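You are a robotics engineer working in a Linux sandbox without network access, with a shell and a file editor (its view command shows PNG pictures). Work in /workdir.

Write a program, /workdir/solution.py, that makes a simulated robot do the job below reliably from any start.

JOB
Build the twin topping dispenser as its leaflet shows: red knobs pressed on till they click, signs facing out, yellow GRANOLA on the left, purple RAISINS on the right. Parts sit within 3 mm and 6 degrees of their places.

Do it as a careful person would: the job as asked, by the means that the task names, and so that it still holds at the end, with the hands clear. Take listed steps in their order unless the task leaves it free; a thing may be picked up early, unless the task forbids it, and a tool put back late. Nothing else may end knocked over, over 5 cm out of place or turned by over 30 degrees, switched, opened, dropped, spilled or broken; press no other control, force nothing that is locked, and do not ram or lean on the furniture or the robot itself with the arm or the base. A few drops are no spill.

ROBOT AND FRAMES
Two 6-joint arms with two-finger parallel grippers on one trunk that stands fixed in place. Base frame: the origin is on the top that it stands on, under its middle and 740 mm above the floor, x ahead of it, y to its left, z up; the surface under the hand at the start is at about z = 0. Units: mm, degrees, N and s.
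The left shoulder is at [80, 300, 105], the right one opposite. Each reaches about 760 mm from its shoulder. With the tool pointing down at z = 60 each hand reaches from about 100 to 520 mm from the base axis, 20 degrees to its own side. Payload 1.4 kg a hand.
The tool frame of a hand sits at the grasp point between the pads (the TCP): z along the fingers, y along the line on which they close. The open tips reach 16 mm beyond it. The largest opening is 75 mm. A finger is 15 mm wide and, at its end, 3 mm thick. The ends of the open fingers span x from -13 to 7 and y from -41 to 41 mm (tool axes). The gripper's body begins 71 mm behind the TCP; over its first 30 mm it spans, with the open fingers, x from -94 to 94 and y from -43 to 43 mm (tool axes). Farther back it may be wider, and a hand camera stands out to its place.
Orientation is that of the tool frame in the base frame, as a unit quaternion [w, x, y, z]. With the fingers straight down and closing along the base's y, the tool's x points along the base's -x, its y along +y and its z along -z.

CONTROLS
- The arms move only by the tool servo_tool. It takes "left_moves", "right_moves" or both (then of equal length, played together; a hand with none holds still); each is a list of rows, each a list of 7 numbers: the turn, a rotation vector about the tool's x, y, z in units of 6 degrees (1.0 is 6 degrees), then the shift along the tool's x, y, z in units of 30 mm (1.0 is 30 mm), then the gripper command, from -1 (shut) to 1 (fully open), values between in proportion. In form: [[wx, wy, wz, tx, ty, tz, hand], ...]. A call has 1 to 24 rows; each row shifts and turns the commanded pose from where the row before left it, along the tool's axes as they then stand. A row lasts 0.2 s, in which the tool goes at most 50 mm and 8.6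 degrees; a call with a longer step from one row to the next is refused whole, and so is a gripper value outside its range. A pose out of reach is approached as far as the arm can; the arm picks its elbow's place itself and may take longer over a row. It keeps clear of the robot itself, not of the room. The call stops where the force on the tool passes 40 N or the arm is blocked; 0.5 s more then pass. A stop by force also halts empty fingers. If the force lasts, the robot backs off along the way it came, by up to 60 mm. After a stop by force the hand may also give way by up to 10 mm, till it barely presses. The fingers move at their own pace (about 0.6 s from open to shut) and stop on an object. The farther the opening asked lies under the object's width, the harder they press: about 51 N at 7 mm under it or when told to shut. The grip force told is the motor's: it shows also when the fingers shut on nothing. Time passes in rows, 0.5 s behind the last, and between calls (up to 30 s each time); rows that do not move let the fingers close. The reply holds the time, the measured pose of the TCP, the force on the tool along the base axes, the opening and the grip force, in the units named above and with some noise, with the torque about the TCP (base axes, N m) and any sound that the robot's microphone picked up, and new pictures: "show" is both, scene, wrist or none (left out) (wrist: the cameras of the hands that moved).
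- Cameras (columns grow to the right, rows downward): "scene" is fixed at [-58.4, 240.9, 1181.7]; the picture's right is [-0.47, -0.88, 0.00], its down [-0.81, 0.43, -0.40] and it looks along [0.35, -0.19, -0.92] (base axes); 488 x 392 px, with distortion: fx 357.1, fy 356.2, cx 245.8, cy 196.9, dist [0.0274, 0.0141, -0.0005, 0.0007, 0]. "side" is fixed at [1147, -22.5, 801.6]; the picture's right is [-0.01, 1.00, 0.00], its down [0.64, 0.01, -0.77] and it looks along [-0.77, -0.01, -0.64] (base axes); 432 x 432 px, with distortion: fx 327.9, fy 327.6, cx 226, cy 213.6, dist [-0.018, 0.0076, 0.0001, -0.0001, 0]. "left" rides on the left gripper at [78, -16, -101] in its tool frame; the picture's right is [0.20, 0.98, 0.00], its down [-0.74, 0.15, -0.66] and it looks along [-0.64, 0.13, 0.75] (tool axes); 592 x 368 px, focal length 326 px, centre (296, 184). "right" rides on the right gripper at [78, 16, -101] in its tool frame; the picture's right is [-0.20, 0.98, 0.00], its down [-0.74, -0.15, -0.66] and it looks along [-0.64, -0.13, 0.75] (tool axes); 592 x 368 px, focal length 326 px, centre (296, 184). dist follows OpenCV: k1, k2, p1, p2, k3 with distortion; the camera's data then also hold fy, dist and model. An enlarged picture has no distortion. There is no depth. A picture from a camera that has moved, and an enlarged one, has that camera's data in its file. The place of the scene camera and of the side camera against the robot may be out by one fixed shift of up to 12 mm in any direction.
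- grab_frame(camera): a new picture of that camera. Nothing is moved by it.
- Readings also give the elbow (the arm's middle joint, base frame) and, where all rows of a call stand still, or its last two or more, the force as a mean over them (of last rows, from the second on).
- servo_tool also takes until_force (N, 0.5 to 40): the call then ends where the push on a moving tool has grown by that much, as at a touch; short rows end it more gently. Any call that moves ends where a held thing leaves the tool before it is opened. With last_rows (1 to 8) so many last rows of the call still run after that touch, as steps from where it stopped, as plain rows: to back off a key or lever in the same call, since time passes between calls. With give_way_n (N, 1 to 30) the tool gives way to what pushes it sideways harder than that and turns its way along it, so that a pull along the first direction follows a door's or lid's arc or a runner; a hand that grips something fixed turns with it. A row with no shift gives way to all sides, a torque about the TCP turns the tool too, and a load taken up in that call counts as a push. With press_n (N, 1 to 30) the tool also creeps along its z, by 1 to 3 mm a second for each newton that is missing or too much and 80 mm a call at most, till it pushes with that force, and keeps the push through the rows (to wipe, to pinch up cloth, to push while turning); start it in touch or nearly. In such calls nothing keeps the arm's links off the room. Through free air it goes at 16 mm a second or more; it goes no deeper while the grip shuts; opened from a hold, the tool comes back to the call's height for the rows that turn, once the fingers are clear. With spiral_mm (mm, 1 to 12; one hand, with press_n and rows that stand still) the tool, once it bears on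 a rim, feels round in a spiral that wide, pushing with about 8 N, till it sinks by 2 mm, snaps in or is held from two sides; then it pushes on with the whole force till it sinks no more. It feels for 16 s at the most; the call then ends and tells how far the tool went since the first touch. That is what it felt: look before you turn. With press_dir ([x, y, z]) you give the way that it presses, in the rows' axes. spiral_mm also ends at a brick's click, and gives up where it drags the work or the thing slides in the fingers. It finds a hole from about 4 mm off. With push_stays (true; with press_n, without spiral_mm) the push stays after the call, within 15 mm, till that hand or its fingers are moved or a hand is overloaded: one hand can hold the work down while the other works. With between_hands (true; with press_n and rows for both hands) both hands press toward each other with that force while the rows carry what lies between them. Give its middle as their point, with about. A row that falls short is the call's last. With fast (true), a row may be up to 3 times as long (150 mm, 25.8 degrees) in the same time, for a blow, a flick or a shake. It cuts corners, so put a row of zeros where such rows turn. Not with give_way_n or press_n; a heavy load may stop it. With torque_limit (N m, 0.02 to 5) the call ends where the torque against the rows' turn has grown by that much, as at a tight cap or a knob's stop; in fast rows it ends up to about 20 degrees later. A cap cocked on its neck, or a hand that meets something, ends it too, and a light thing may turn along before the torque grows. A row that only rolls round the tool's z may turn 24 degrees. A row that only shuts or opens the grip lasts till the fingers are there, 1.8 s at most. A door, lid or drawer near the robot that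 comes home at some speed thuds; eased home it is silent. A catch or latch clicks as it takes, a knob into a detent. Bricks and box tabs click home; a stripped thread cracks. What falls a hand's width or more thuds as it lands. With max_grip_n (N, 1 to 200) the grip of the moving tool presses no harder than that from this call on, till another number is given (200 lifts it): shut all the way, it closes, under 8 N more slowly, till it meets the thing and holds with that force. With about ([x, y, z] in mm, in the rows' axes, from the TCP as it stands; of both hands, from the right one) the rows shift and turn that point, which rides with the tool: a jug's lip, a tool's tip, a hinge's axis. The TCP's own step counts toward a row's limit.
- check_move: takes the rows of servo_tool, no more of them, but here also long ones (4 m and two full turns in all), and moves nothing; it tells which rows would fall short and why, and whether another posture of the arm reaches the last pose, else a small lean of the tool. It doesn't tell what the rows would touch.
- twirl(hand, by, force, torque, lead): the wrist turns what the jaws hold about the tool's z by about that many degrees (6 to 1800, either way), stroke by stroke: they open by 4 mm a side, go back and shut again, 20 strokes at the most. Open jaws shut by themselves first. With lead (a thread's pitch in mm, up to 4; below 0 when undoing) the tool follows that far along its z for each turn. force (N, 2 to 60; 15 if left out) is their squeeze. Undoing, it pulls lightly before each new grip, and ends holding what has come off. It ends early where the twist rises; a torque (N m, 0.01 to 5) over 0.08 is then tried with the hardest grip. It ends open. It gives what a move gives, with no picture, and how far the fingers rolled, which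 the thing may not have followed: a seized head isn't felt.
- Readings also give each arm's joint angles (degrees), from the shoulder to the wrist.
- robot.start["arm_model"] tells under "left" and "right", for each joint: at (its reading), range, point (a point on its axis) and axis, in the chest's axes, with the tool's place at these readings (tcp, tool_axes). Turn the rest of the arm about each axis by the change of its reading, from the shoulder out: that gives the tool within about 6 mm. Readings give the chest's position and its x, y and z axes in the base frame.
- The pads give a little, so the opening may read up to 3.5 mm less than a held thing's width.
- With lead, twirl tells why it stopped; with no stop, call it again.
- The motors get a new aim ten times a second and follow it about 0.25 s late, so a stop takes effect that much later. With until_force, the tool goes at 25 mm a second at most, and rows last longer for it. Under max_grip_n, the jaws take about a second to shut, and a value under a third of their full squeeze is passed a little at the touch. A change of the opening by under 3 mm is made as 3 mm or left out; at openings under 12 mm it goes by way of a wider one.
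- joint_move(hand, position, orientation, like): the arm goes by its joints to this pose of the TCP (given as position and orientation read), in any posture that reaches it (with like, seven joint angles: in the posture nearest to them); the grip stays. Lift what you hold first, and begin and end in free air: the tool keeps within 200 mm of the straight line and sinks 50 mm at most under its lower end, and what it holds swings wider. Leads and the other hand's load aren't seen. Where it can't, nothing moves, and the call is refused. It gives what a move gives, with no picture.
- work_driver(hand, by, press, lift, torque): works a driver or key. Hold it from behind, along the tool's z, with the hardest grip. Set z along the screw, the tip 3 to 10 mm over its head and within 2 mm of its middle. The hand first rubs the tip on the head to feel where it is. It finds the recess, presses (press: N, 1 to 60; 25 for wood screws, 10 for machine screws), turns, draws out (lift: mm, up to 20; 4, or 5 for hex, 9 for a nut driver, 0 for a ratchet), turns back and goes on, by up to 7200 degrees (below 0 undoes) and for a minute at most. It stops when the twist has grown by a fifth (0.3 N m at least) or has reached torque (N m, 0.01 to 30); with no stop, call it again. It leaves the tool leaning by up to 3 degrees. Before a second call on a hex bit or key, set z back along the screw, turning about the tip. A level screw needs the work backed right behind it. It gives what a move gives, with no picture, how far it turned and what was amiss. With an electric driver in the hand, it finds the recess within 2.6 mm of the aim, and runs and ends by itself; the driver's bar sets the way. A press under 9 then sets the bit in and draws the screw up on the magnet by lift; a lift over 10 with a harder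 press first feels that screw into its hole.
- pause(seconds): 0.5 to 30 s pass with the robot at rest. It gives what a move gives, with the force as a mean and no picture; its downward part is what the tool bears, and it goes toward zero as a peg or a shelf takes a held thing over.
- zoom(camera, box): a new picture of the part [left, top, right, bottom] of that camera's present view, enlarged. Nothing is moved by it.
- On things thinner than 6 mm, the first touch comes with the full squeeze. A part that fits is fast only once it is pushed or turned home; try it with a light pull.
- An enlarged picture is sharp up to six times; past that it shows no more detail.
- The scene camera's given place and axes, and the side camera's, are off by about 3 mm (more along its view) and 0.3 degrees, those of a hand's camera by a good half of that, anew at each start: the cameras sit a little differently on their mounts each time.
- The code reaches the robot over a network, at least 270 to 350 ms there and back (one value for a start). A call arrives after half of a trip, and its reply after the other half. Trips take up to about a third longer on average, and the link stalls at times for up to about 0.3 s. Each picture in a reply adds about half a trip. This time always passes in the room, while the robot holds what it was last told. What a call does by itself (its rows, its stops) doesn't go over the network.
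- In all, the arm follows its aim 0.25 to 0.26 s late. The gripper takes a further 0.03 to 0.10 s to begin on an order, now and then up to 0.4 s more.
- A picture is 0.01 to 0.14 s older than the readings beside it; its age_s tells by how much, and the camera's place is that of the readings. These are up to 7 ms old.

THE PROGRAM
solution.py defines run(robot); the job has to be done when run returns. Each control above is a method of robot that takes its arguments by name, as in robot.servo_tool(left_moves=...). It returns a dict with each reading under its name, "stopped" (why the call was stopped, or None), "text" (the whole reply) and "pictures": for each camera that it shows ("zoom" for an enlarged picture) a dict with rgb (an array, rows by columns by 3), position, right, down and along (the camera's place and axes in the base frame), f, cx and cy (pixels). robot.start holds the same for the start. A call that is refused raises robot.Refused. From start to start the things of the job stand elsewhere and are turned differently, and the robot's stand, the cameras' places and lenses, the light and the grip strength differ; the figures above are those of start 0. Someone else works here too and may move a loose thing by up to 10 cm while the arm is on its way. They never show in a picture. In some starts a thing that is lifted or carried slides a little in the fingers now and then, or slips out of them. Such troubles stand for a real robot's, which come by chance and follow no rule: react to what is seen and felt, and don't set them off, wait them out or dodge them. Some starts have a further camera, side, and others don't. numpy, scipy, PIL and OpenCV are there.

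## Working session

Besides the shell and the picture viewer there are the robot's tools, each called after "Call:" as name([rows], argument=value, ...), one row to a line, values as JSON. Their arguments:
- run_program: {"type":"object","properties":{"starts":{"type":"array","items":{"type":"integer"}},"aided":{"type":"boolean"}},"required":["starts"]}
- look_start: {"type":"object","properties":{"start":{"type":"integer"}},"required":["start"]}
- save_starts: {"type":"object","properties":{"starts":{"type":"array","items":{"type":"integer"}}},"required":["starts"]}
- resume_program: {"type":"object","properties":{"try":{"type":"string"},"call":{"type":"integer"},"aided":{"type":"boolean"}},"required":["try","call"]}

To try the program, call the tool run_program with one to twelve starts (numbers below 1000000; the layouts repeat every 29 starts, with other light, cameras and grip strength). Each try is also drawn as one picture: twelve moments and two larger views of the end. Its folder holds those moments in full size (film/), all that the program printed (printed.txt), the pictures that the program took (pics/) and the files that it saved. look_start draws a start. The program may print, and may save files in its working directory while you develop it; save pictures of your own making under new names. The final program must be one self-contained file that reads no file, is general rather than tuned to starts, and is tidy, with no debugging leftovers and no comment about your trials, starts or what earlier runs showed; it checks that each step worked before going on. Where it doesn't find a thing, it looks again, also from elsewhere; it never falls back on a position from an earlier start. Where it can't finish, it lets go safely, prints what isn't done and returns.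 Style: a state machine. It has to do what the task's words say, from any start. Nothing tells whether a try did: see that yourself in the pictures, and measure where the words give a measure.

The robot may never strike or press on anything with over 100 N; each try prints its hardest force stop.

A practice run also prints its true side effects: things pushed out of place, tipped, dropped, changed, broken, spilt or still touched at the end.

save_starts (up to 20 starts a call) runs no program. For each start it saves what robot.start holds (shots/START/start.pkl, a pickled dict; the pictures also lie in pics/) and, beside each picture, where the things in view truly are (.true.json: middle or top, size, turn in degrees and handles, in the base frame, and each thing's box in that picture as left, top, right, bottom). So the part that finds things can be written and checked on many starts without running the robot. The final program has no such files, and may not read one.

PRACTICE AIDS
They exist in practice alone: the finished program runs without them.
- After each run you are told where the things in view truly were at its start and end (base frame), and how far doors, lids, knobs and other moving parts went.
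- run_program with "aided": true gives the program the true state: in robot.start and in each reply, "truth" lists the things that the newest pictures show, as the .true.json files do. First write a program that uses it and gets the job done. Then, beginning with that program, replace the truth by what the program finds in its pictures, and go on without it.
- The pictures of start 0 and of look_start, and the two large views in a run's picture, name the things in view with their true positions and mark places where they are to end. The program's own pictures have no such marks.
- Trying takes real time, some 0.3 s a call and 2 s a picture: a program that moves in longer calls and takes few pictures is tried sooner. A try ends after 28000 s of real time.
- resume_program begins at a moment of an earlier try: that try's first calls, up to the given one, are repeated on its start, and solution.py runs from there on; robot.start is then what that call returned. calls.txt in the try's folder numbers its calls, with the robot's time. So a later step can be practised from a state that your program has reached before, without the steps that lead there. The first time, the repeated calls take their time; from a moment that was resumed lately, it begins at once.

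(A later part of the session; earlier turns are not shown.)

```bash
cd /workdir; cat src/h_plan.py
```

```text
# ---------------------------------------------------------------- room, routes and holds

ROOMY, BERTH = 45.0, 14.0
CLUTTER_HEIGHT = 170.0
STAND_OFF = 28.0
LIFT = np.array(downward((20, 10, 5)), float)
VIA_POSTURES = np.array([(-10, 85, 60), (-15, 68, 55), (-25, 55, 45), (10, 55, 55), (-45, 92, 75)], float)


def ball_gaps(balls, others):
    """For each ball, the gap to the nearest of the other balls."""
    a, b = balls[..., :3], others[..., :3]
    square = (a ** 2).sum(-1)[..., None] - 2 * a @ np.swapaxes(b, -1, -2) + (b ** 2).sum(-1)[..., None, :]
    return (np.sqrt(np.maximum(square, 0)) - others[..., None, :, 3]).min(-1) - balls[..., 3]


def thing_gaps(balls, things):
    """For each ball, the gap to the nearest of the things, up to ROOMY."""
    rows = balls.reshape(-1, 4)
    gap, size = np.full(len(rows), ROOMY), (rows[:, :3] ** 2).sum(1)
    for thing in things:
        middle = thing.middle
        near = np.flatnonzero(size - 2 * rows[:, :3] @ middle + middle @ middle < (thing.shape.radius + ROOMY + rows[:, 3]) ** 2)
        if len(near):
            distance = thing.shape.distance(apply(inv(thing.pose), rows[near, :3]))
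            gap[near] = np.minimum(gap[near], distance - rows[near, 3])
    return gap.reshape(balls.shape[:-1])


def skin_balls(shape):
    return np.c_[shape.skin, np.zeros(len(shape.skin))]


def backward(tools, out=Z):
    """The direction in which an open hand comes away from a hold."""
    return unit(out - tools[..., :3, 2])


def lifted(q, via, share):
    """Postures with the shoulder, elbow and wrist bent by a share toward those of a via."""
    return q + share * np.isin(range(6), (1, 2, 3)) * (np.r_[0, via, 0, 0] - q)


def spare(width, letting_go=False):
    """The opening with which a hand comes to or leaves a thing of this width."""
    return np.clip(width + (9 if letting_go else 18), NARROWEST, WIDEST)


class Chart:
    """Where the scene camera has seen bare table, and where something unknown of up to CLUTTER_HEIGHT."""

    LOW, CELL, SIZE = np.array([-400.0, -1200.0]), 4.0, (400, 600)
    UNSEEN, BARE, TAKEN = range(3)

    def __init__(self, camera):
        self.camera, self.cells = camera, np.full(self.SIZE, self.UNSEEN, np.uint8)
        self.measure()

    def measure(self):
        taken = np.uint8(self.cells == self.TAKEN)
        bulky = cv2.morphologyEx(taken, cv2.MORPH_OPEN, cv2.getStructuringElement(cv2.MORPH_ELLIPSE, (11, 11)))
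        self.distances = {name: self.CELL * cv2.distanceTransform(np.uint8(free), cv2.DIST_L2, 3).clip(0, 999)
                          for name, free in dict(taken=taken == 0, bulky=bulky == 0, doubtful=self.cells == self.BARE).items()}

    def update(self, view, things):
        """What the robot hides in this view stays as it was."""
        own = np.zeros(view.sight.shape, np.uint8)
        for thing in things:
            outline = view.project(apply(thing.pose, thing.shape.hull))[0]
            cv2.fillConvexPoly(own, cv2.convexHull(outline.round().astype(np.int32)), 1)
        own, robot = cv2.dilate(own, np.ones((13, 13))), cv2.dilate(np.uint8(view.sight < 9999), np.ones((21, 21)))
        known = robot | own
        levels = cv2.GaussianBlur(view.levels(), (0, 0), 1.0)
        slope = np.hypot(cv2.Sobel(levels, -1, 1, 0), cv2.Sobel(levels, -1, 0, 1)).max(2) / 8
        marks, _ = ndimage.label((slope > max(2.2, 7 * view.grain())) & (known == 0))
        busy = cv2.dilate(np.uint8((np.bincount(marks.ravel()) > 25)[marks] & (marks > 0)), np.ones((7, 7)))
        areas, _ = ndimage.label((busy | known) == 0)
        rim = cv2.dilate(own, np.ones((5, 5))) > own
        touching = np.bincount(areas[rim], minlength=areas.max() + 1) > 20
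        blobs, _ = ndimage.label(~(touching[areas] & (areas > 0)) & (known == 0))
        hugging = np.bincount(blobs[rim], minlength=blobs.max() + 1)
        free = (np.bincount(blobs.ravel()) < 300 + 14 * hugging)[blobs] | (blobs == 0)
        seen = np.uint8(np.where(robot, self.UNSEEN, np.where(free, self.BARE, self.TAKEN)))
        grid = np.dstack([np.moveaxis(np.indices(self.SIZE), 0, -1) * self.CELL + self.LOW, np.zeros(self.SIZE)])
        cells = cv2.remap(seen, np.float32(view.project(grid)[0]), None, cv2.INTER_NEAREST, borderValue=self.TAKEN)
        self.cells = np.where(cells == self.UNSEEN, self.cells, cells)
        self.measure()

    def gaps(self, balls, what="taken"):
        """For each ball, how far it is at least from unknown things, from the bulky ones alone, or from all that is
        doubtful, unseen table included."""
        eye = self.camera.pose[:3, 3]
        scale = eye[2] / np.maximum(eye[2] - balls[..., 2], 100)
        shadow = eye[:2] + (balls[..., :2] - eye[:2]) * scale[..., None]
        i, j = np.moveaxis(np.clip((shadow - self.LOW) / self.CELL + 0.5, 0, np.subtract(self.SIZE, 1)).astype(int), -1, 0)
        aside = self.distances[what][i, j] / scale
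        if what != "doubtful":
            aside = np.maximum(aside, 130 - np.hypot(balls[..., 0] - 60, np.abs(balls[..., 1]) - 300))
        return np.maximum(aside, balls[..., 2] - CLUTTER_HEIGHT) - balls[..., 3]


class Bench:
    """What stands on the table, and how much room that leaves to the arms."""

    def __init__(self, rig):
        self.rig, self.kinds, self.things = rig, make_kinds(), []
        self.random, self.daring = np.random.default_rng(0), 0.0
        self.taboo, self.chart, self.lost, self.busy = [], Chart(rig.cameras["scene"]), [], np.zeros((0, 3))

    def all(self, name):
        return [t for t in self.things if t.kind.name == name]

    @property
    def stand(self):
        return self.all("stand")[0]

    def body_gaps(self, arm, balls):
        """For each posture, the gap between the arm and the rest of the robot, leaving out the other arm."""
        hand, links = balls[..., :-LINK_COUNT:2, :], balls[..., -LINK_COUNT:, :]
        keep_out = np.vstack([MAST, PLATES + (0, 0, 0, 4), COLUMNS + (0, 0, 0, BERTH - self.daring)])
        return np.min([ball_gaps(hand, keep_out).min(-1),
                       ball_gaps(hand, links[..., :len(LINK_BALLS[1]), :]).min(-1) + 3 + self.daring / 2,
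                       ball_gaps(links, MAST).min(-1) + 10], axis=0)

    def rooms(self, arm, q):
        """For each posture, the least gaps from the arm and its load to the things, to the body and to the other arm."""
        balls = arm.balls(q, arm.opening if arm.load is None else arm.gap)
        other = self.rig.arms[OTHER[arm.name]]
        if arm.load is not None:
            balls = np.concatenate([carry(arm.frames(q)[..., 6, :, :] @ arm.load.local, skin_balls(arm.load.shape)), balls], -2)
        return np.stack([self.table_gaps(arm, balls), self.body_gaps(arm, balls),
                         ball_gaps(balls[..., ::2, :], other.balls(other.q, other.gap)[::2]).min(-1) - 15], -1)

    def room(self, arm, q):
        return self.rooms(arm, q).min(-1)

    def table_gaps(self, arm, balls):
        """For each posture, the gap between an arm's balls and the table with all that stands on it. The shoulder
        hardly moves and needs less room."""
        gaps = np.minimum(thing_gaps(balls, [t for t in self.things if t is not arm.load]), balls[..., 2] - balls[..., 3])
        gaps[..., -LINK_COUNT] += 25
        return np.minimum(gaps, np.maximum(self.chart.gaps(balls) + 15, 12)).min(-1)

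    def shortfall(self, arm, corners, ends, margin):
        """By how much a way misses the margin, which may shrink toward the ends to the room that is there."""
        q = np.vstack([corners[0], paced(arm, corners, 20)])
        if leeway(q).min() < min(leeway(q[[0, -1]]).min(), 2) - 0.5:
            return np.inf
        way = np.cumsum(np.r_[0, np.linalg.norm(np.diff(arm.reading_at(q)[:, :3, 3], axis=0), axis=1)])[:, None]
        need = np.minimum(np.minimum(ends[0] + margin / 200 * way, ends[1] + margin / 200 * (way[-1] - way)) - 2, margin)
        return (need - self.rooms(arm, q)).max()

    def escape(self, arm, start, swing):
        """Grow a tree of small steps out of a tight spot till the way up, and outward by swing degrees, is free."""
        nodes, parents, needs, tried = [start], [0], [np.minimum(self.rooms(arm, start[None])[0] - 1.5, 14)], np.zeros(1)
        for _ in range(40):
            q = np.array(nodes)
            above = lifted(q, VIA_POSTURES[2], 1)
            above[:, 0] = np.clip(above[:, 0] + swing * SIDE[arm.name], -140, 140)
            worth = np.linalg.norm(q - above, axis=1) - 2 * np.min(needs, axis=1) + 6 * tried + self.random.normal(0, 2, len(q))
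            chosen = np.argsort(worth)[:8]
            k = chosen[0]
            if self.shortfall(arm, [q[k], above[k]], (needs[k] + 2, ROOMY), 14) <= 0:
                corners = [above[k]]
                while k:
                    corners.append(q[k])
                    k = parents[k]
                return corners[::-1]
            tried[chosen] += 1
            source = np.repeat(chosen, 10)
            step = self.random.normal(0, (1.6, 1.6, 2, 3.5, 3.5, 5), (len(source), 6)) + 2 * unit(above - q)[source]
            rooms = self.rooms(arm, q[source] + np.multiply.outer((0.5, 1), step))
            good = np.flatnonzero((rooms > np.array(needs)[source]).all((0, 2)) & (leeway(q[source] + step) > 1.5))
            nodes += list(q[source[good]] + step[good])
            parents += list(source[good])
            needs += [np.clip(rooms[1, i] - 5, needs[source[i]], 14) for i in good]
            tried = np.pad(tried, (0, len(good)))
        return [start]

    def arch(self, arm, start, goal, margin):
        """The corners of the shortest and, with a load, lowest way over the via postures that keeps the margin, or None."""
        ends, shares = self.rooms(arm, np.array([start, goal])), (0, 0.15, 0.3, 0.6, 1)
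        routes = [[start, goal]]
        for via, a, b in itertools.product(VIA_POSTURES, shares, shares):
            routes += [[start, *(lifted(q, via, share) for q, share in ((start, a), (goal, b)) if share), goal]] * bool(a + b)
        routes.sort(key=lambda corners: np.linalg.norm(np.diff(corners, axis=0), axis=1).sum()
                    + 0.3 * arm.reading_at(np.array(corners))[:, 2, 3].max() * (arm.load is not None))
        return next((corners[1:] for corners in routes if self.shortfall(arm, corners, ends, margin) <= 0), None)

    def route(self, arm, goal):
        """Corners in joint space that lead the arm to the goal with room to spare, climbing no higher than it must."""
        corners = self.arch(arm, arm.goal, goal, 26)
        if corners:
            return corners
        for swing in (0, 40):
            ways = [[q, *self.escape(arm, q, swing)] for q in (arm.goal, goal)]
            for share, margin in ((0, 22), (0.2, 22), (0.45, 22), (1, 11)):
                up, down = ([*way[:-1], way[-2] + share * (way[-1] - way[-2])] for way in ways)
                corners = self.arch(arm, up[-1], down[-1], margin)
                if corners:
                    return up[1:] + corners + down[-2::-1]
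        raise Setback(f"the {arm.name} arm finds no free way")

    def viewpoints(self, arm, point, near, far):
        """Postures from which the arm's camera has the point in its picture beyond the fingers, and its places."""
        q = self.random.uniform((-120, -60, 30, -20, -75, -110), (120, 75, 160, 88, 75, 110), (12000, 6))
        cameras = arm.frames(q)[:, 6] @ arm.camera.local
        eyes = cameras[:, :3, 3].copy()
        along, distance = unit(point - eyes), np.linalg.norm(point - eyes, axis=1)
        right = unit(cross(cameras[:, :3, 1], along))
        cameras[:, :3, :3] = np.stack([right, cross(along, right), along], -1)
        aims = np.array([turn(X, -15) @ turn(Y, a) for a in (-22, -11, 0, 11, 22)])
        q = arm.solve(cameras @ aims[np.arange(len(q)) % len(aims)] @ inv(arm.camera.local))
        good = (leeway(q) > 6) & (distance > near) & (distance < far) & (along[:, 2] < -0.05) & (eyes[:, 2] > 70)
        return q[good], eyes[good]

    def exposure(self, eye, points, balls, but):
        """How many of the points neither the things nor the balls keep from an eye."""
        points = points[~shadowed(eye, points, balls)]
        return (~obscured(eye, points, [t for t in self.things if t is not but])).sum()

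    def vantage(self, arm, points, near, far, liking, postures=None):
        """The cost of the best posture from which the arm's camera sees the points, and that posture. Liking rates
        the lines of sight; the other arm is to be left room for its postures."""
        other, point = self.rig.arms[OTHER[arm.name]], points.mean(0)
        busy = other.balls(np.array([other.goal] if postures is None else postures), other.gap)
        q, eyes = self.viewpoints(arm, point, near, far)
        frame, eye = point + 40 * np.vstack([np.eye(3), -np.eye(3)]), arm.camera.pose[:3, 3]
        covered = any(f.shape.hides(apply(inv(f.pose), eye), apply(inv(f.pose), frame)).any() for f in arm.fingers)
        if postures is not None and self.rig.sees(arm.name, frame) > 0.9 and not covered:
            q, eyes = np.vstack([q, arm.goal]), np.vstack([eyes, eye])
        way = np.linalg.norm(q - arm.goal, axis=1)
        cost = np.linalg.norm(eyes - point, axis=1) / far - liking(unit(eyes - point)) + np.minimum(way / 40, 0.6) + way / 400 \
            + np.maximum(150 - SIDE[arm.name] * eyes[:, 1], 0) / 200 * (postures is not None)
        screens = [t for t in self.things if t is not other.load and norm(t.middle - point) > 20]
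        index = np.argsort(cost + 2 * obscured(point, eyes, screens))[:500]
        index = index[ball_gaps(arm.balls(q[index], arm.gap)[:, ::3], busy.reshape(-1, 4)[::3]).min(1, initial=999) > 75][:200]
        room = self.room(arm, q[index])
        index = index[room > np.clip(room.max(initial=0) - 5, 18, 30)][:60]
        blockers = np.vstack([busy[-1], FURNITURE])
        costs = [cost[k] - 4 * self.exposure(eyes[k], points, blockers, other.load) / len(points) for k in index]
        return (min(costs), q[index[np.argmin(costs)]]) if costs else (np.inf, arm.goal)

    def base_of(self, kind, station):
        return next((base for base in self.all(kind.base) if base.station == station is not None), None)

    def seat(self, kind, station):
        """Where a part belongs, following the part that it sits on."""
        place, base = self.stand.pose @ shift(STATIONS[station], 0, 0), self.base_of(kind, station)
        if base is None:
            return place @ kind.seat
        own = base.kind.twin(base.pose, place @ base.kind.seat) @ inv(base.kind.seat)
        step = (apply(own, kind.seat[:3, 3]) - apply(place, kind.seat[:3, 3])) * ((0.5, 0.5, 1) if kind.name == "cover" else 1)
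        yaw = 0 if base.kind.name == "wheel" else yaw_of(inv(place) @ own)
        at = apply(place, kind.seat[:3, 3]) + step
        seat = place @ turn(Z, yaw) @ kind.seat
        return moved(seat, at - seat[:3, 3])

    @contextlib.contextmanager
    def supposing(self, thing, station):
< truncated lines 263-275 >
..., ball_gaps(grid, FURNITURE) - size - 25,
                      self.chart.gaps(grid, "doubtful") - size - 10], axis=0)
        spots = []
        worth = np.where(gap > min(12, gap.max() - 1), gap, -999)
        worth -= np.maximum(200 - np.linalg.norm(grid[:, None, :2] - self.busy[:, :2], axis=2).min(1, initial=999), 0)
        while len(spots) < count and worth.max() > -500:
            middle = 1 if len(spots) < 4 else 0.1
            spots.append(grid[np.argmax(worth - middle * 0.25 * np.abs(grid[:, 1]) - 0.1 * np.abs(grid[:, 0] - 300)), :2])
            worth[np.linalg.norm(grid[:, :2] - spots[-1], axis=1) < 90] = -999
        return spots


class Site:
    """A place where a thing may be taken or left. For each arm and hold it tells the cost, and the twin pose of the
    thing and the way that suit best."""

    def __init__(self, bench, thing, holds, pose=None, station=None, ways=None):
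        kind = thing.kind
        self.bench, self.thing, self.station = bench, thing, station
        self.others = [t for t in bench.things if t is not thing]
        self.own_ways = ways is None and station is not None
        self.pose = pose if station is None else bench.seat(kind, station) @ (kind.lean if self.own_ways else np.eye(4))
        self.ways = ways = kind.ways if self.own_ways else LIFT if ways is None else ways
        if station is not None:
            ways = ways @ bench.stand.pose[:3, :3].T
        self.out = unit(ways[0, -3] - ways[0, -2])
        self.lenience = 3.0 * (np.arange(len(holds)) == 0) * thing.carried
        poses, widths, costs = (np.array(c) for c in zip(*holds))
        twin, way, hold = np.indices((len(kind.symmetry), len(ways), len(holds))).reshape(3, -1)
        tools = self.pose @ kind.symmetry[twin] @ poses[hold]
        self.shoving = plan_push(bench, thing, station, 17).cost if self.own_ways and kind.name == "pan" else 0
        extra = 0.5 * costs[hold] + np.array([self.way_cost(w) for w in ways])[way]
        total = np.array([self.rate(arm, tools, widths[hold], ways[way], hold, extra) for arm in bench.rig.arms.values()])
        total = total.reshape(2, -1, len(holds))
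        self.cost, best = total.min(1), total.argmin(1)
        self.twin, self.way = kind.symmetry[best // len(ways)], best % len(ways)

    def way_cost(self, way):
        """A high release costs a little and a short one a push; the load has to pass the loose things and start in free air."""
        if not self.own_ways:
            return 0.0
        balls = carry(np.array([moved(self.pose, o) for o in np.linspace(way[0], way[1], 5)]), skin_balls(self.thing.shape))
        loose = [t for t in self.others if t.parent is None and t is not self.bench.stand]
        gap = min(thing_gaps(balls, loose).min(), thing_gaps(balls[0], self.others).min() + 4,
                  ball_gaps(balls, FURNITURE).min())
        push = 4 + min(self.shoving, 60) if norm(way[-1, :2]) > 8 else 0
        return 0.08 * way[-1, 2] + push + (max(15 - gap, 0) / 8) ** 2 if gap > 4 else np.inf

    def rate(self, arm, tools, widths, ways, holds, extra):
        bench, held = self.bench, moved(tools, ways[:, -1])
        index = np.flatnonzero((tools[:, 2, 2] < 0.3) & np.isfinite(extra))
        index = index[leeway(arm.solve(held[index])) > 2]
        away, offsets = backward(tools[index], self.out), ways[index]
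        stops = [moved(held[index], d * away) for d in (0, 12, STAND_OFF)] \
            + [moved(tools[index], offset) for offset in (offsets[:, 0], offsets[:, :2].mean(1), offsets[:, 1], offsets[:, -1])]
        q = arm.solve(np.stack(stops, 1))
        least = leeway(q).min(1)
        sight = apply(inv(arm.mount), (self.pose[:3, 3] - tools[index, :3, 3])[:, None] @ tools[index, :3, :3])[:, 0]
        cost = extra[index] + (np.maximum(16 - least, 0) / 9) ** 2 + (q[:, 0, 5] / 130) ** 2 + (q[:, 0, 4] / 110) ** 2 \
            + 2 * ramp(np.abs(sight[:, 1]) / sight[:, 2].clip(1), 0.4, 0.8) ** 2
        if self.own_ways and self.thing.kind.name == "knob":
            led = q[:, 0] + arm.bend(q[:, 0], self.pose[:3, 3]) @ bench.stand.pose[:3, :3] @ (26 * THRUST)
            cost += (np.maximum(np.maximum(led - HIGH, LOW - led).max(1), 0) / 7) ** 2 \
                + 5 * ramp(-bench.body_gaps(arm, arm.balls(led, 0.0)), -15, 20)
        for failed in (posture for who, posture in bench.taboo if who is arm):
            cost += 6 * np.exp(-((q - failed) ** 2).sum(-1).min(1) / 15 ** 2)
        opening = np.where(np.arange(len(stops)) < 3, spare(widths[index], self.station is not None)[:, None],
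                           np.where(widths[index] > 0, widths[index], NARROWEST)[:, None])
        keep = least > 2
        for part in (slice(0, 1), slice(1, None)):
            if part.start:
                keep &= best_few(np.where(keep, cost, np.inf), holds[index], 6)
            index, q, cost, opening = index[keep], q[keep], cost[keep], opening[keep]
            balls = arm.balls(q[:, part], opening[:, part])
            slack = np.minimum(balls[..., 3], 12) / 2
            gap = (thing_gaps(balls, self.others) - slack).min((1, 2), initial=99)
            gap = np.minimum(gap, bench.body_gaps(arm, balls).min(1) - 3)
            floor = (balls[..., 2] - balls[..., 3] - slack).min((1, 2), initial=99)
            own = balls[:, :3 - part.start, :-LINK_COUNT]
            local = apply(inv(self.pose), own[..., :3] - ways[index, -1, None, None])
            fits = (self.thing.shape.distance(local) - own[..., 3]).min((1, 2), initial=99) > 0.7
            cost += 0.7 * (np.maximum(8 - gap, 0) / 5) ** 2
            for what, most, start in (("taken", 3, -8), ("bulky", 9, 0)):
                cost += most * ramp(-bench.chart.gaps(balls, what).min((1, 2), initial=99), start, 30)
            lenience = self.lenience[holds[index]]
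            keep = (gap + lenience > 0.5) & (floor + lenience > -0.5) & (fits | (lenience > 0))
        total = np.full(len(tools), np.inf)
        total[index[keep]] = cost[keep]
        return total


def best_few(cost, groups, count):
    """Which costs are among the lowest few of their group."""
    order = np.lexsort((cost, groups))
    rank = np.arange(len(order)) - np.searchsorted(groups[order], groups[order])
    return (rank < count)[np.argsort(order)]


class Move:
    """One arm takes a thing with one hold at one site and leaves it at another."""

    def __init__(self, cost, source, target, side, number, holds):
        self.cost, self.thing, self.target = cost, target.thing, target
        self.arm = list(target.bench.rig.arms.values())[side]
        self.hold, self.width = holds[number][:2]
        self.twin = target.twin[side, number]
        self.way = target.ways[target.way[side, number]]
        if target.own_ways:
            self.twin = self.thing.kind.lean @ self.twin
        if source is not None:
            self.hold, self.twin = source.twin[side, number] @ self.hold, self.twin @ inv(source.twin[side, number])


RELAY_COST = 4.0


def plan_push(bench, thing, station, short):
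    """The move in which a hand pushes a pan home."""
    holds, start = thing.kind.pushes, -short - 6
    way = np.array([(0, start, 20), (0, start, 0), (0, start / 2, 0), (0, 0, 0)])
    site = Site(bench, thing, holds, station=station, ways=way[None])
    return Move(site.cost.min(), None, site, *np.unravel_index(site.cost.argmin(), site.cost.shape), holds)


def attitudes_down():
    return np.array([around @ turn(Y, 180 - lean) @ roll for lean in range(5, 78, 12)
                     for around in turns(Z, 18) for roll in turns(Z, 12)])


def plan_drop(bench, arm):
    """A tool pose in which the load, however it hangs, is as upright as may be and just above a free spot."""
    load, attitudes = arm.load, attitudes_down()
    hang = attitudes @ load.local
    bottom = carry(hang, skin_balls(load.shape))[..., 2].min(1)
    hand = carry(attitudes, arm.hand_balls(arm.gap + 12))
    lowest = np.minimum((hand[..., 2] - hand[..., 3]).min(1) - 2, bottom)
    middles = hang[:, :2, :3] @ load.shape.middle + hang[:, :2, 3]
    tools = np.concatenate([moved(attitudes, np.c_[spot - middles, 2 - lowest]) for spot in bench.free_spots(load)])
    cost = np.resize(0.3 * (bottom - lowest) - 10 * hang[:, 2, 2], len(tools))
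    q = arm.solve(np.stack([tools, moved(tools, STAND_OFF * Z)], 1))
    order = np.argsort(cost)
    order = order[leeway(q[order]).min(1) > 5][:300]
    order = order[bench.room(arm, q[order, 1]) > 12]
    if not len(order):
        raise Setback(f"there is no place for the {load.kind.name}")
    return tools[order[0]]


def plan_brace(bench, pusher, posture, station):
    """Tool poses, fingertips and forces with which one arm can hold the stand down while the other presses a knob,
    the best first."""
    arm, knob = bench.rig.arms[OTHER[pusher.name]], bench.seat(bench.kinds["knob"], station)[:3, 3]
    lead = pusher.bend(posture, knob) @ bench.stand.pose[:3, :3] @ THRUST
    busy = pusher.balls(posture + np.outer((0, 18, 36), lead), 40.0).reshape(-1, 4)
    spots = np.array([(x, y, 85) for x in (-116, 0, 116) for y in (-22, 10, 42)] + [(x, -68, 9) for x in (-120, 0, 120)], float)
    worth = (1 - 0.55 * ramp(np.abs(spots[:, 0] - 1.5 * STATIONS[station]), 0, 230)) * (1 - 0.3 * ramp(spots[:, 1], 0, 50))
    attitudes = attitudes_down()
    fingers = carry(attitudes, arm.hand_balls(0.0)[:2 * len(FINGER_BALLS)])
    lowest = fingers[np.arange(len(fingers)), np.argmin(fingers[..., 2] - fingers[..., 3], axis=1)]
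    spot, attitude = np.indices((len(spots), len(attitudes))).reshape(2, -1)
    tips = apply(bench.stand.pose, spots)[spot]
    tools = moved(attitudes[attitude], tips - lowest[attitude, :3] + lowest[attitude, 3:] * Z)
    q = arm.solve(np.stack([moved(tools, 9 * Z), moved(tools, STAND_OFF * Z)], 1))
    index = np.flatnonzero(leeway(q).min(1) > 4)
    bend = -arm.bend(q[index, 0], tips[index])[..., 2]
    force = np.minimum(22 / np.abs(bend).max(1), 25)
    led = q[index, 0] + 1.4 * force[:, None] * bend
    cost = (np.maximum(10 - leeway(led), 0) / 6) ** 2 + (q[index, 0, 5] / 130) ** 2 - worth[spot[index]] * force / 4
    order = np.argsort(cost)
    order = order[(cost[order] < -0.5) & (leeway(led[order]) > 1)]
    for part in np.array_split(order, len(order) // 40 + 1):
        for postures in (led, q[index, 0], q[index, 1]):
            balls = arm.balls(postures[part], 0.0)[:, ::2]
            gaps = ball_gaps(balls, busy[::2]) + 40 * (np.linalg.norm(balls[..., :3] - arm.shoulder[:3, 3], axis=2) < 120)
            part = part[gaps.min(1, initial=99) > 28]
        balls = arm.balls(q[index[part]], 0.0)
        part = part[np.all(np.minimum(bench.table_gaps(arm, balls), bench.body_gaps(arm, balls)) > (6.5, 10), axis=1)]
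        part = part[bench.body_gaps(arm, arm.balls(led[part], 0.0)) > 0]
        if len(part):
            yield tools[index[part[0]]], tips[index[part[0]]], force[part[0]]


def plan_move(bench, thing, station, carrier=None, width=None, patience=6.0):
    """The first move that brings the thing to its seat, by way of the table if it has to be taken anew.
    With no station, the move that puts it on a free spot."""
    holds = thing.kind.holds if carrier is None else [(inv(thing.local), width, 0.0)]
    source = Site(bench, thing, holds, thing.pose) if carrier is None else None
    taking = source.cost if source else np.array([[0 if arm is carrier else np.inf] for arm in bench.rig.arms.values()])

    def best_move(target, rest):
        total = taking + target.cost[:, :len(taking.T)] + rest
        return Move(total.min(), source, target, *np.unravel_index(total.argmin(), total.shape), holds)

    def spots():
        return [Site(bench, thing, holds, flat(x, y, yaw) @ rest) for x, y in bench.free_spots(thing)
                for rest in (thing.kind.rests if thing.tumbled else thing.kind.perches) for period in [thing.kind.period(rest)]
                for yaw in np.arange(0, period - 1, 45 if period > 180 else 30)]

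    if station is None:
        return min((best_move(site, 0) for site in spots()), key=lambda move: move.cost)
    seat = Site(bench, thing, holds, station=station)
    direct, unbraced = best_move(seat, 0), np.zeros((2, 1))
    if thing.kind.name == "knob" and np.isfinite(direct.cost):
        if not next(plan_brace(bench, direct.arm, direct.arm.solve(seat.pose @ direct.twin @ direct.hold), station), None):
            unbraced[list(SIDE).index(direct.arm.name)] = 2 * RELAY_COST
            direct = best_move(seat, unbraced)
    penalty = RELAY_COST * (1 + thing.relays + (thing.kind.name in SIGNS))
    if direct.cost < patience + penalty - RELAY_COST or np.isinf(taking).all():
        return direct
    if carrier is not None:
        holds = holds + thing.kind.holds
        seat = Site(bench, thing, holds, station=station)
    relays = spots()
    costs = np.array([site.cost.ravel() for site in relays])
    rest = (costs + (seat.cost + unbraced).ravel()).min(1) + penalty
    hops = np.array([(costs + row).min(1) for row in costs]) + penalty
    for _ in range(2):
        rest = np.minimum(rest, (hops + rest).min(1))
    return min([direct] + [best_move(site, value) for site, value in zip(relays, rest)], key=lambda move: move.cost)


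def plan_rescue(bench):
    """A move for a sign or cover that the hoppers, once in their seats, would shut off from both hands; or None."""
    def cost(thing):
        return Site(bench, thing, thing.kind.holds, thing.pose).cost.min()

    hoppers, bench.busy = bench.all("hopper"), bench.stand.middle[None]
    for thing in [t for name in (*SIGNS, "cover") for t in bench.all(name) if t.parent is None and not t.relays]:
        with bench.supposing(hoppers[0], 0), bench.supposing(hoppers[-1], 1):
            later = cost(thing)
        if later > 2 * RELAY_COST:
            move = plan_move(bench, thing, None)
            if move.cost < later - RELAY_COST:
                return move
    bench.busy = np.zeros((0, 3))
    return None


def plan_clearing(bench, plan, cost, thing, station):
    """A move that takes away the loose part which makes a plan cost so much, or None."""
    bench.busy = np.array([thing.middle, apply(bench.seat(thing.kind, station), thing.shape.middle)])
    options = []
    loose = [t for t in bench.things if t.parent is None or t.kind.name == "cover" and thing.parent is not None]
    for blocker in [t for t in loose if t is not thing and t.kind.holds and t.relays < 3]:
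        if np.linalg.norm(bench.busy - blocker.middle, axis=1).min() < 150 + blocker.shape.radius:
            things, bench.things = bench.things, [t for t in bench.things if t is not blocker]
            eased, bench.things = plan().cost, things
            if eased + 2 * RELAY_COST < cost:
                move = plan_move(bench, blocker, None)
                options.append((eased + move.cost + 2 * RELAY_COST, move))
    total, move = min(options, key=lambda pair: pair[0], default=(np.inf, None))
    return move if total < cost else None
```

```bash
cd /workdir; cat src/g_kinds.py; cat tools/ld.py tools/fn.sh
```

```text
# ---------------------------------------------------------------- how each kind of part is held and put in

PAD = np.array([-2.0, 0.0, 8.0])


def pinch(point, axis, width, cost=0.0, depth=PAD[2]):
    """Holds (tool pose in the part, width, cost) that close along an axis on a point, from all around that axis."""
    axis = unit(axis)
    first = unit(cross(axis, X if abs(axis[2]) > 0.9 else Z))
    frame = axes_pose(point, first, axis, cross(first, axis))
    return [(frame @ flip @ lean @ shift(-PAD[0], 0, -depth), width, cost) for flip in turns(Z, 2) for lean in turns(Y, 40)]


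def pushes(point, lowest, cost):
    """Holds in which the fingertips, a little apart, stand before a point to push it along y."""
    finger = FINGER_BALLS + (0, NARROWEST / 2, 0, 0)
    holds = []
    for lean, side, roll in itertools.product(range(0, 61, 15), range(-60, 61, 20), turns(Z, 8)):
        tool = turn(X, 180 + lean) @ turn(Y, side) @ roll
        x, y, z, r = carry(tool, np.vstack([finger, finger * (1, -1, 1, 1)])).T
        rise = lowest - (z - r).min()
        first = np.argmax(np.where(z + rise - r < 2 * point[2] - lowest, y + r, -np.inf))
        holds.append((moved(tool, (point[0] - x[first], point[1] - 1 - y[first] - r[first], rise)), 0.0, cost))
    return holds


def shallow(point, axis, width, face, cost):
    """Holds that close along an axis on a flat thing and reach almost through to its far face, at point."""
    holds = []
    for tool, _, _ in pinch(point, axis, width):
        tips = carry(tool, FINGER_BALLS * (1, 0, 1, 1))
        first = tips[np.argmin(tips[:, :3] @ face - tips[:, 3])]
        holds += [(moved(tool, point + first[3] * face - first[:3]), width, cost)] * int(tool[:3, 2] @ face < -0.75)
    return holds


def downward(heights, drops=(0,)):
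    """Ways straight down, one for each height at which the part may be let go."""
    return [[(0, 0, h) for h in (*heights, drop)] for drop in drops]


SIGNS, BASES = ("granola", "raisins"), ("housing", "hopper")
HALF_TURN = turn(Z, 180)
LOOKALIKES = {"stand": [HALF_TURN], "pan": [HALF_TURN], "housing": [turn(Z, 90)], "wheel": [HALF_TURN],
              "hopper": list(turns(Z, 4)[1:])}
UPSIDE_DOWN = {"housing": [hinged((0, 0, 20), axis, 180) for axis in (X, unit(X + Y))]}

PLAY = {"pan": (2.2, 7, 4), "chute": (1.5, 1.5, 5), "housing": (2, 2, 4), "wheel": (1.8, 1.4, 4), "knob": (1.3, 4, 1.3),
        "hopper": (2, 2, 4), "granola": (1.3, 2, 4), "raisins": (1.3, 2, 4), "cover": (2.4, 2.4, 4)}
THRUST = np.array([0, 1, -0.55])
FALLS = {"pan": [(182.9, 0)], "chute": [(180, 0), (76.2, 0)], "housing": [(180, 0), (90, 0), (0, 90)], "wheel": [(-58, 0)],
         "knob": [(61, 0), (180, 0)], "hopper": [(180, 0), (-90, 0), (0, 90), (0, -90), (96, 0)],
         "granola": [(90, 0), (-90, 0)], "raisins": [(90, 0), (-90, 0)], "cover": [(151, 0), (180, 0)]}
SPINS = {"chute": Z, "knob": Z, "wheel": Y}
WEIGHTS = {"hopper": 1.3, "granola": 0.1, "raisins": 0.1}
CLARITY = {"hopper": 0.64, "leaflet": 0.8}
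LEANS = {"pan": hinged((0, 52, 0), X, -1.8), **dict.fromkeys(SIGNS, hinged((0, 2, 0), X, 4))}
MISFITS = {"pan": [shift(0, -4, 0), shift(0, -9, 0), shift(0, 3, 0) @ hinged((0, -52, 0), X, 4.4),
                   shift(3.5, 0, 0) @ hinged((-37, 0, 0), Y, -4.3), shift(-3.5, 0, 0) @ hinged((37, 0, 0), Y, 4.3)],
           "wheel": [shift(0, 0, 4), shift(0, 0, 9), turn(Y, 20), turn(Y, 40)],
           **dict.fromkeys(SIGNS, [shift(0, 0, 12), shift(0, 0, 25)])}


class Kind:
    """Each way lists offsets from the seat: those where the part is lined up, one just inside the base part,
    and the one where it is let go."""

    def __init__(self, name, shape, symmetry=None, holds=(), seat=None, base=None, ways=()):
        self.name, self.shape, self.seat, self.base = name, shape, seat, base
        self.symmetry = np.eye(4)[None] if symmetry is None else symmetry
        self.looks = [np.eye(4)] + LOOKALIKES.get(name, [])
        self.misfits = [np.eye(4)] + MISFITS.get(name, [shift(0, 0, 4), shift(0, 0, 9)])
        self.weight, self.lean, self.clarity = WEIGHTS.get(name, 0.5), LEANS.get(name, np.eye(4)), CLARITY.get(name, 1)
        self.ways = np.array(ways, float)
        rests = [turn(X, a) @ turn(Y, b) for a, b in [(0, 0), *FALLS.get(name, [])]]
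        self.rests = [moved(R, -Z * apply(R, shape.hull)[:, 2].min()) for R in rests]
        self.perches = self.rests[:2 if name == "knob" else 1]
        self.delivered = moved(self.rests[0], 4 * Z * (name in SIGNS))
        twins = {min(map(tuple, (self.symmetry @ hold[0] + 1e-4).round(1).reshape(-1, 16))): hold for hold in holds}
        self.holds = list(twins.values())
        self.play, self.spin = np.array(PLAY.get(name, (1, 1, 1))), SPINS.get(name, np.zeros(3))
        self.pushes = [] if name != "pan" else pushes((0, shape.lower[1], 14), 8, 0) \
            + [h for x in (-28, 28) for h in pushes((x, -54.4, 14), 8, 4)]
        self.lead = shape.skin[shape.skin[:, 2] < 26]

    def period(self, rest):
        """The turn on the table after which the thing looks the same again."""
        return 360 / np.isclose((rest @ self.symmetry @ inv(rest))[:, 2, 2], 1).sum()

    def twin(self, pose, like):
        """Of the poses that look the same as this one, the one nearest to like."""
        twins = pose @ self.symmetry
        best = twins[np.argmax((twins[:, :3, :3] * like[:3, :3]).sum((1, 2)))]
        return best @ turn(self.spin * rotvec(inv(best) @ like))


def make_kinds():
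    quarters = turns(Z, 4)[:, :3, :3]
    pan = pinch((0, -65.5, 16), X, 27.2, 0, 10) + pinch((0, 53.2, 13), Y, 2.4, 1, 10) \
        + [h for x in (-38.8, 38.8) for y in (0, -37) for h in pinch((x, y, 14), X, 2.4, 1 - y / 37, 10)] \
        + [h for x in (-24, 24) for h in pinch((x, -53.2, 13), Y, 2.4, 2, 10)]
    housing = pinch((0, 0, 28), X, 58) + pinch((0, 0, 22), Y, 58, 1) + pinch((27.5, 0, 33), X, 3, 4) \
        + [h for x in (-15, 15) for h in pinch((x, 27.5, 34), Y, 3, 6, 10)]
    wheel = pinch((0, 0, 17), X, 24.6) + pinch((9.25, 0, 16), Y, 44, 2, 10) + pinch((0, -41, 0), X, 10, 1.5)
    hopper = [h for R in quarters for y in (-27, 0, 27) for h in pinch(R @ (46.75, y, 94), R @ X, 2.5, abs(y) / 15)]
    sign = pinch((0, 0, 33), Y, 4, 0.5, 11) + pinch((0, 0, 32), X, 50, 0, 11) \
        + [h for side in (1, -1) for h in shallow(np.array([0, -1.4 * side, 29]), X, 50, side * Y, 3)]
    cover = [h for a in range(0, 90, 18) for h in pinch((0, 0, 23), turn(Z, a)[:3, 0], 23.4, 0, 9)]
    along_wall = [[(0, -11, 42), (0, -0.2, 29), (0, -0.2, 20.5), (0, 0.6, drop)] for drop in (14, 17, 20)]
    signs = [Kind(name, sign_shape(tint), None, sign, shift(0, -50.7, 195), "hopper", along_wall)
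             for name, tint in zip(SIGNS, ("yellow", "purple"))]
    under_shelf = [[(x, y, z), (0, short, z), (0, short, 10), (0, short, drop), (0, end, drop)]
                   for x, y in ((0, -87), (-120, -25), (120, -25)) for z in (18, 40)
                   for short, end, drop in ((-8, 1.5, 0.7), (-20, -17, 1.5))]
    kinds = [
        Kind("stand", stand_shape()), Kind("rack", rack_shape(), turns(Z, 2)), Kind("leaflet", leaflet_shape()),
        Kind("pan", pan_shape(), None, pan, shift(0, -18.7, 9.8), None, under_shelf),
        Kind("chute", chute_shape(), turns(Z, 24), pinch((0, 0, 33), X, 57) + pinch((0, 0, 17), X, 43.4, 2), shift(0, 0, 57.4), None,
             downward((62, 31, 23), (0, 8, 12, 16))),
        Kind("housing", housing_shape(), turns(Z, 2), housing, shift(0, 0, 95.4), None, downward((32, 16, 6), (0, 3))),
        Kind("wheel", wheel_shape(), turns(Y, 6), wheel, shift(0, 0, 127.6), "housing", downward((44, 19.5, 7), (0, 3))),
        Kind("knob", knob_shape(), turns(Z, 24), pinch((0, 0, 22), X, 40.8) + pinch((0, 0, 22), X, 40.8, 5, 12),
             shift(0, -38.5, 127.6) @ ALONG_Y, "wheel", [[(0, -y, 0) for y in (32, 18, 9, 4)]]),
        Kind("hopper", hopper_shape(), None, hopper, shift(0, 0, 127.6), "housing", downward((34, 11.5, 2))),
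        *signs,
        Kind("cover", cover_shape(), turns(Z, 4), cover, shift(0, 0, 226.6), "hopper", downward((24, 10, 3), (0, 2)))]
    return {kind.name: kind for kind in kinds}


STOCK = {"leaflet": 1, "stand": 1, "pan": 2, "wheel": 2, "knob": 2, "granola": 1, "raisins": 1, "rack": 1, "housing": 2,
         "cover": 2, "chute": 2, "hopper": 2}
STEPS = (("pan", "pan"), ("chute", "chute"), ("housing", "housing"), ("wheel", "wheel"), ("knob", "knob"),
         ("hopper", "hopper"), SIGNS, ("cover", "cover"))


class Thing(Node):
    """A thing that lies on the table, rides in a hand, or sits at a station of the stand."""

    def __init__(self, kind, pose):
        super().__init__(pose, shape=kind.shape)
        self.kind, self.station, self.relays, self.looks, self.votes = kind, None, 0, kind.looks, 0
        self.handled = self.fell = self.tumbled = self.unread = self.proven = self.passed = self.stuck = False

    def lie_at(self, pose):
        self.ride_on(None, pose)
        self.tumbled, self.unread = pose[2, 2] < 0.9, self.kind.name in SIGNS
        self.looks, self.votes = self.kind.looks + UPSIDE_DOWN.get(self.kind.name, []) * self.fell, 0

    def ride_on(self, parent, pose):
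        self.parent = parent
        self.pose = pose

    @property
    def carried(self):
        return self.parent is not None and not isinstance(self.parent, Thing)

    @property
    def middle(self):
        return apply(self.pose, self.shape.middle)
# offline: exec it; load(path) gives a job from a pickle with current sources
exec(open('/workdir/tools/lib.py').read())
_src=open('/workdir/tools/harness.py').read()
exec(_src[_src.index('def save_job'):_src.index('def run(')].replace("_T[1]=n","pass"))
import io
class R:
    class Refused(Exception): pass
def load(path):
    class U(pickle.Unpickler): pass
    sys.modules.setdefault('solution',sys.modules['__main__'])
    return load_job(R(),path)
def log(*a): print(*a)
def load_look(run,n):
    job=load(f'/workdir/runs/{run}/look{int(n):03d}.pkl');data,suspect=job.looked
    views=[View(dict(rgb=cv2.imdecode(j,1),f=f,cx=c[0],cy=c[1]),job.rig.cameras[name],job.rig.blockers(name)) for name,j,f,c in data]
    return job,views,suspect
L () 
{ 
    grep -v "END" runs/$1/log.txt | awk -v a=$2 -v b=$3 '$1>=a && $1<=b' | grep -v "${4:-  mv }" | cut -c1-${5:-150} | sed 's/  */ /g'
}
```

```bash
cd /workdir; . tools/fn.sh; L 043_start111 270 420 | cut -c1-220 | head -70
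```

```text
 271.1 c137 look24 le 0.2s d [ 0.0 -0.0 -0.0 -0.0 0.1 0.0] *109/0.44 
 271.1 c137 == grasp pan left st 0 cost 4.9 w 2 [ 0.0 -87.0 18.0] [0.0 1.5 0.7] cpu 62
 279.4 c142 == carry pan left st 0 cost 4.9 w 4 [ 0.0 -87.0 18.0] [0.0 1.5 0.7] cpu 62
 279.4 c143 look25 le 0.2s d [-0.1 -0.2 -1.2 0.8 0.3 -0.3] *98/0.56 
 297.7 c148 look26 le 0.3s d [ 0.2 -0.3 -0.1 0.2 0.4 0.0] *98/0.46 hop 208/0.34 sta 344/0.57
 301.0 c149 == line_up pan left st 0 cost 3.3 w 4 [ 0.0 -87.0 18.0] [0.0 1.5 0.7] cpu 65
 302.1 c153 look27 le+si+ri 0.6s d [ 0.0 0.4 0.3 -0.3 0.2 0.0] *285/0.48 sta 769/0.50
 302.1 c153 miss [ 0.0 -87.0 18.0] 0.65 [-0.0 0.6 0.4 -1.0 -1.0 0.1] Terr [-0.3 1. 0.7] tilt 2/0 yaw 0/-0
 302.1 c153 == line_up pan left st 0 cost 3.3 w 4 [ 0.0 -87.0 18.0] [0.0 1.5 0.7] cpu 66
 306.9 c154 STOP stopped in row 11 (left hand): the held thing left the tool; the commanded pose is now the measured one
 306.9 c154 PRINT line_up: the move stopped: stopped in row 11 (left hand): the held thing left the tool; the commanded pose is now the measured one
 306.9 c154 == recover pan left st 0 cost 3.3 w 4 [ 0.0 -87.0 18.0] [0.0 1.5 0.7] cpu 66
 306.9 c154 FORGET pan [276.9 36.1 40.6]
 309.5 c156 == survey cpu 66
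 329.9 c169 == choose cpu 71
 329.9 c169 == search cpu 71
 347.2 c172 == choose cpu 78
 347.2 c172 == search cpu 78
 357.9 c174 == choose cpu 84
 357.9 c174 == search cpu 84
 372.9 c177 == choose cpu 86
 372.9 c177 == search cpu 86
 381.9 c180 == choose cpu 91
 381.9 c180 == search cpu 91
 392.4 c182 == choose cpu 94
 392.4 c182 == search cpu 94
 401.1 c184 == choose cpu 103
 401.1 c184 == search cpu 103
 417.5 c187 == choose cpu 112
 417.5 c187 == search cpu 112
```

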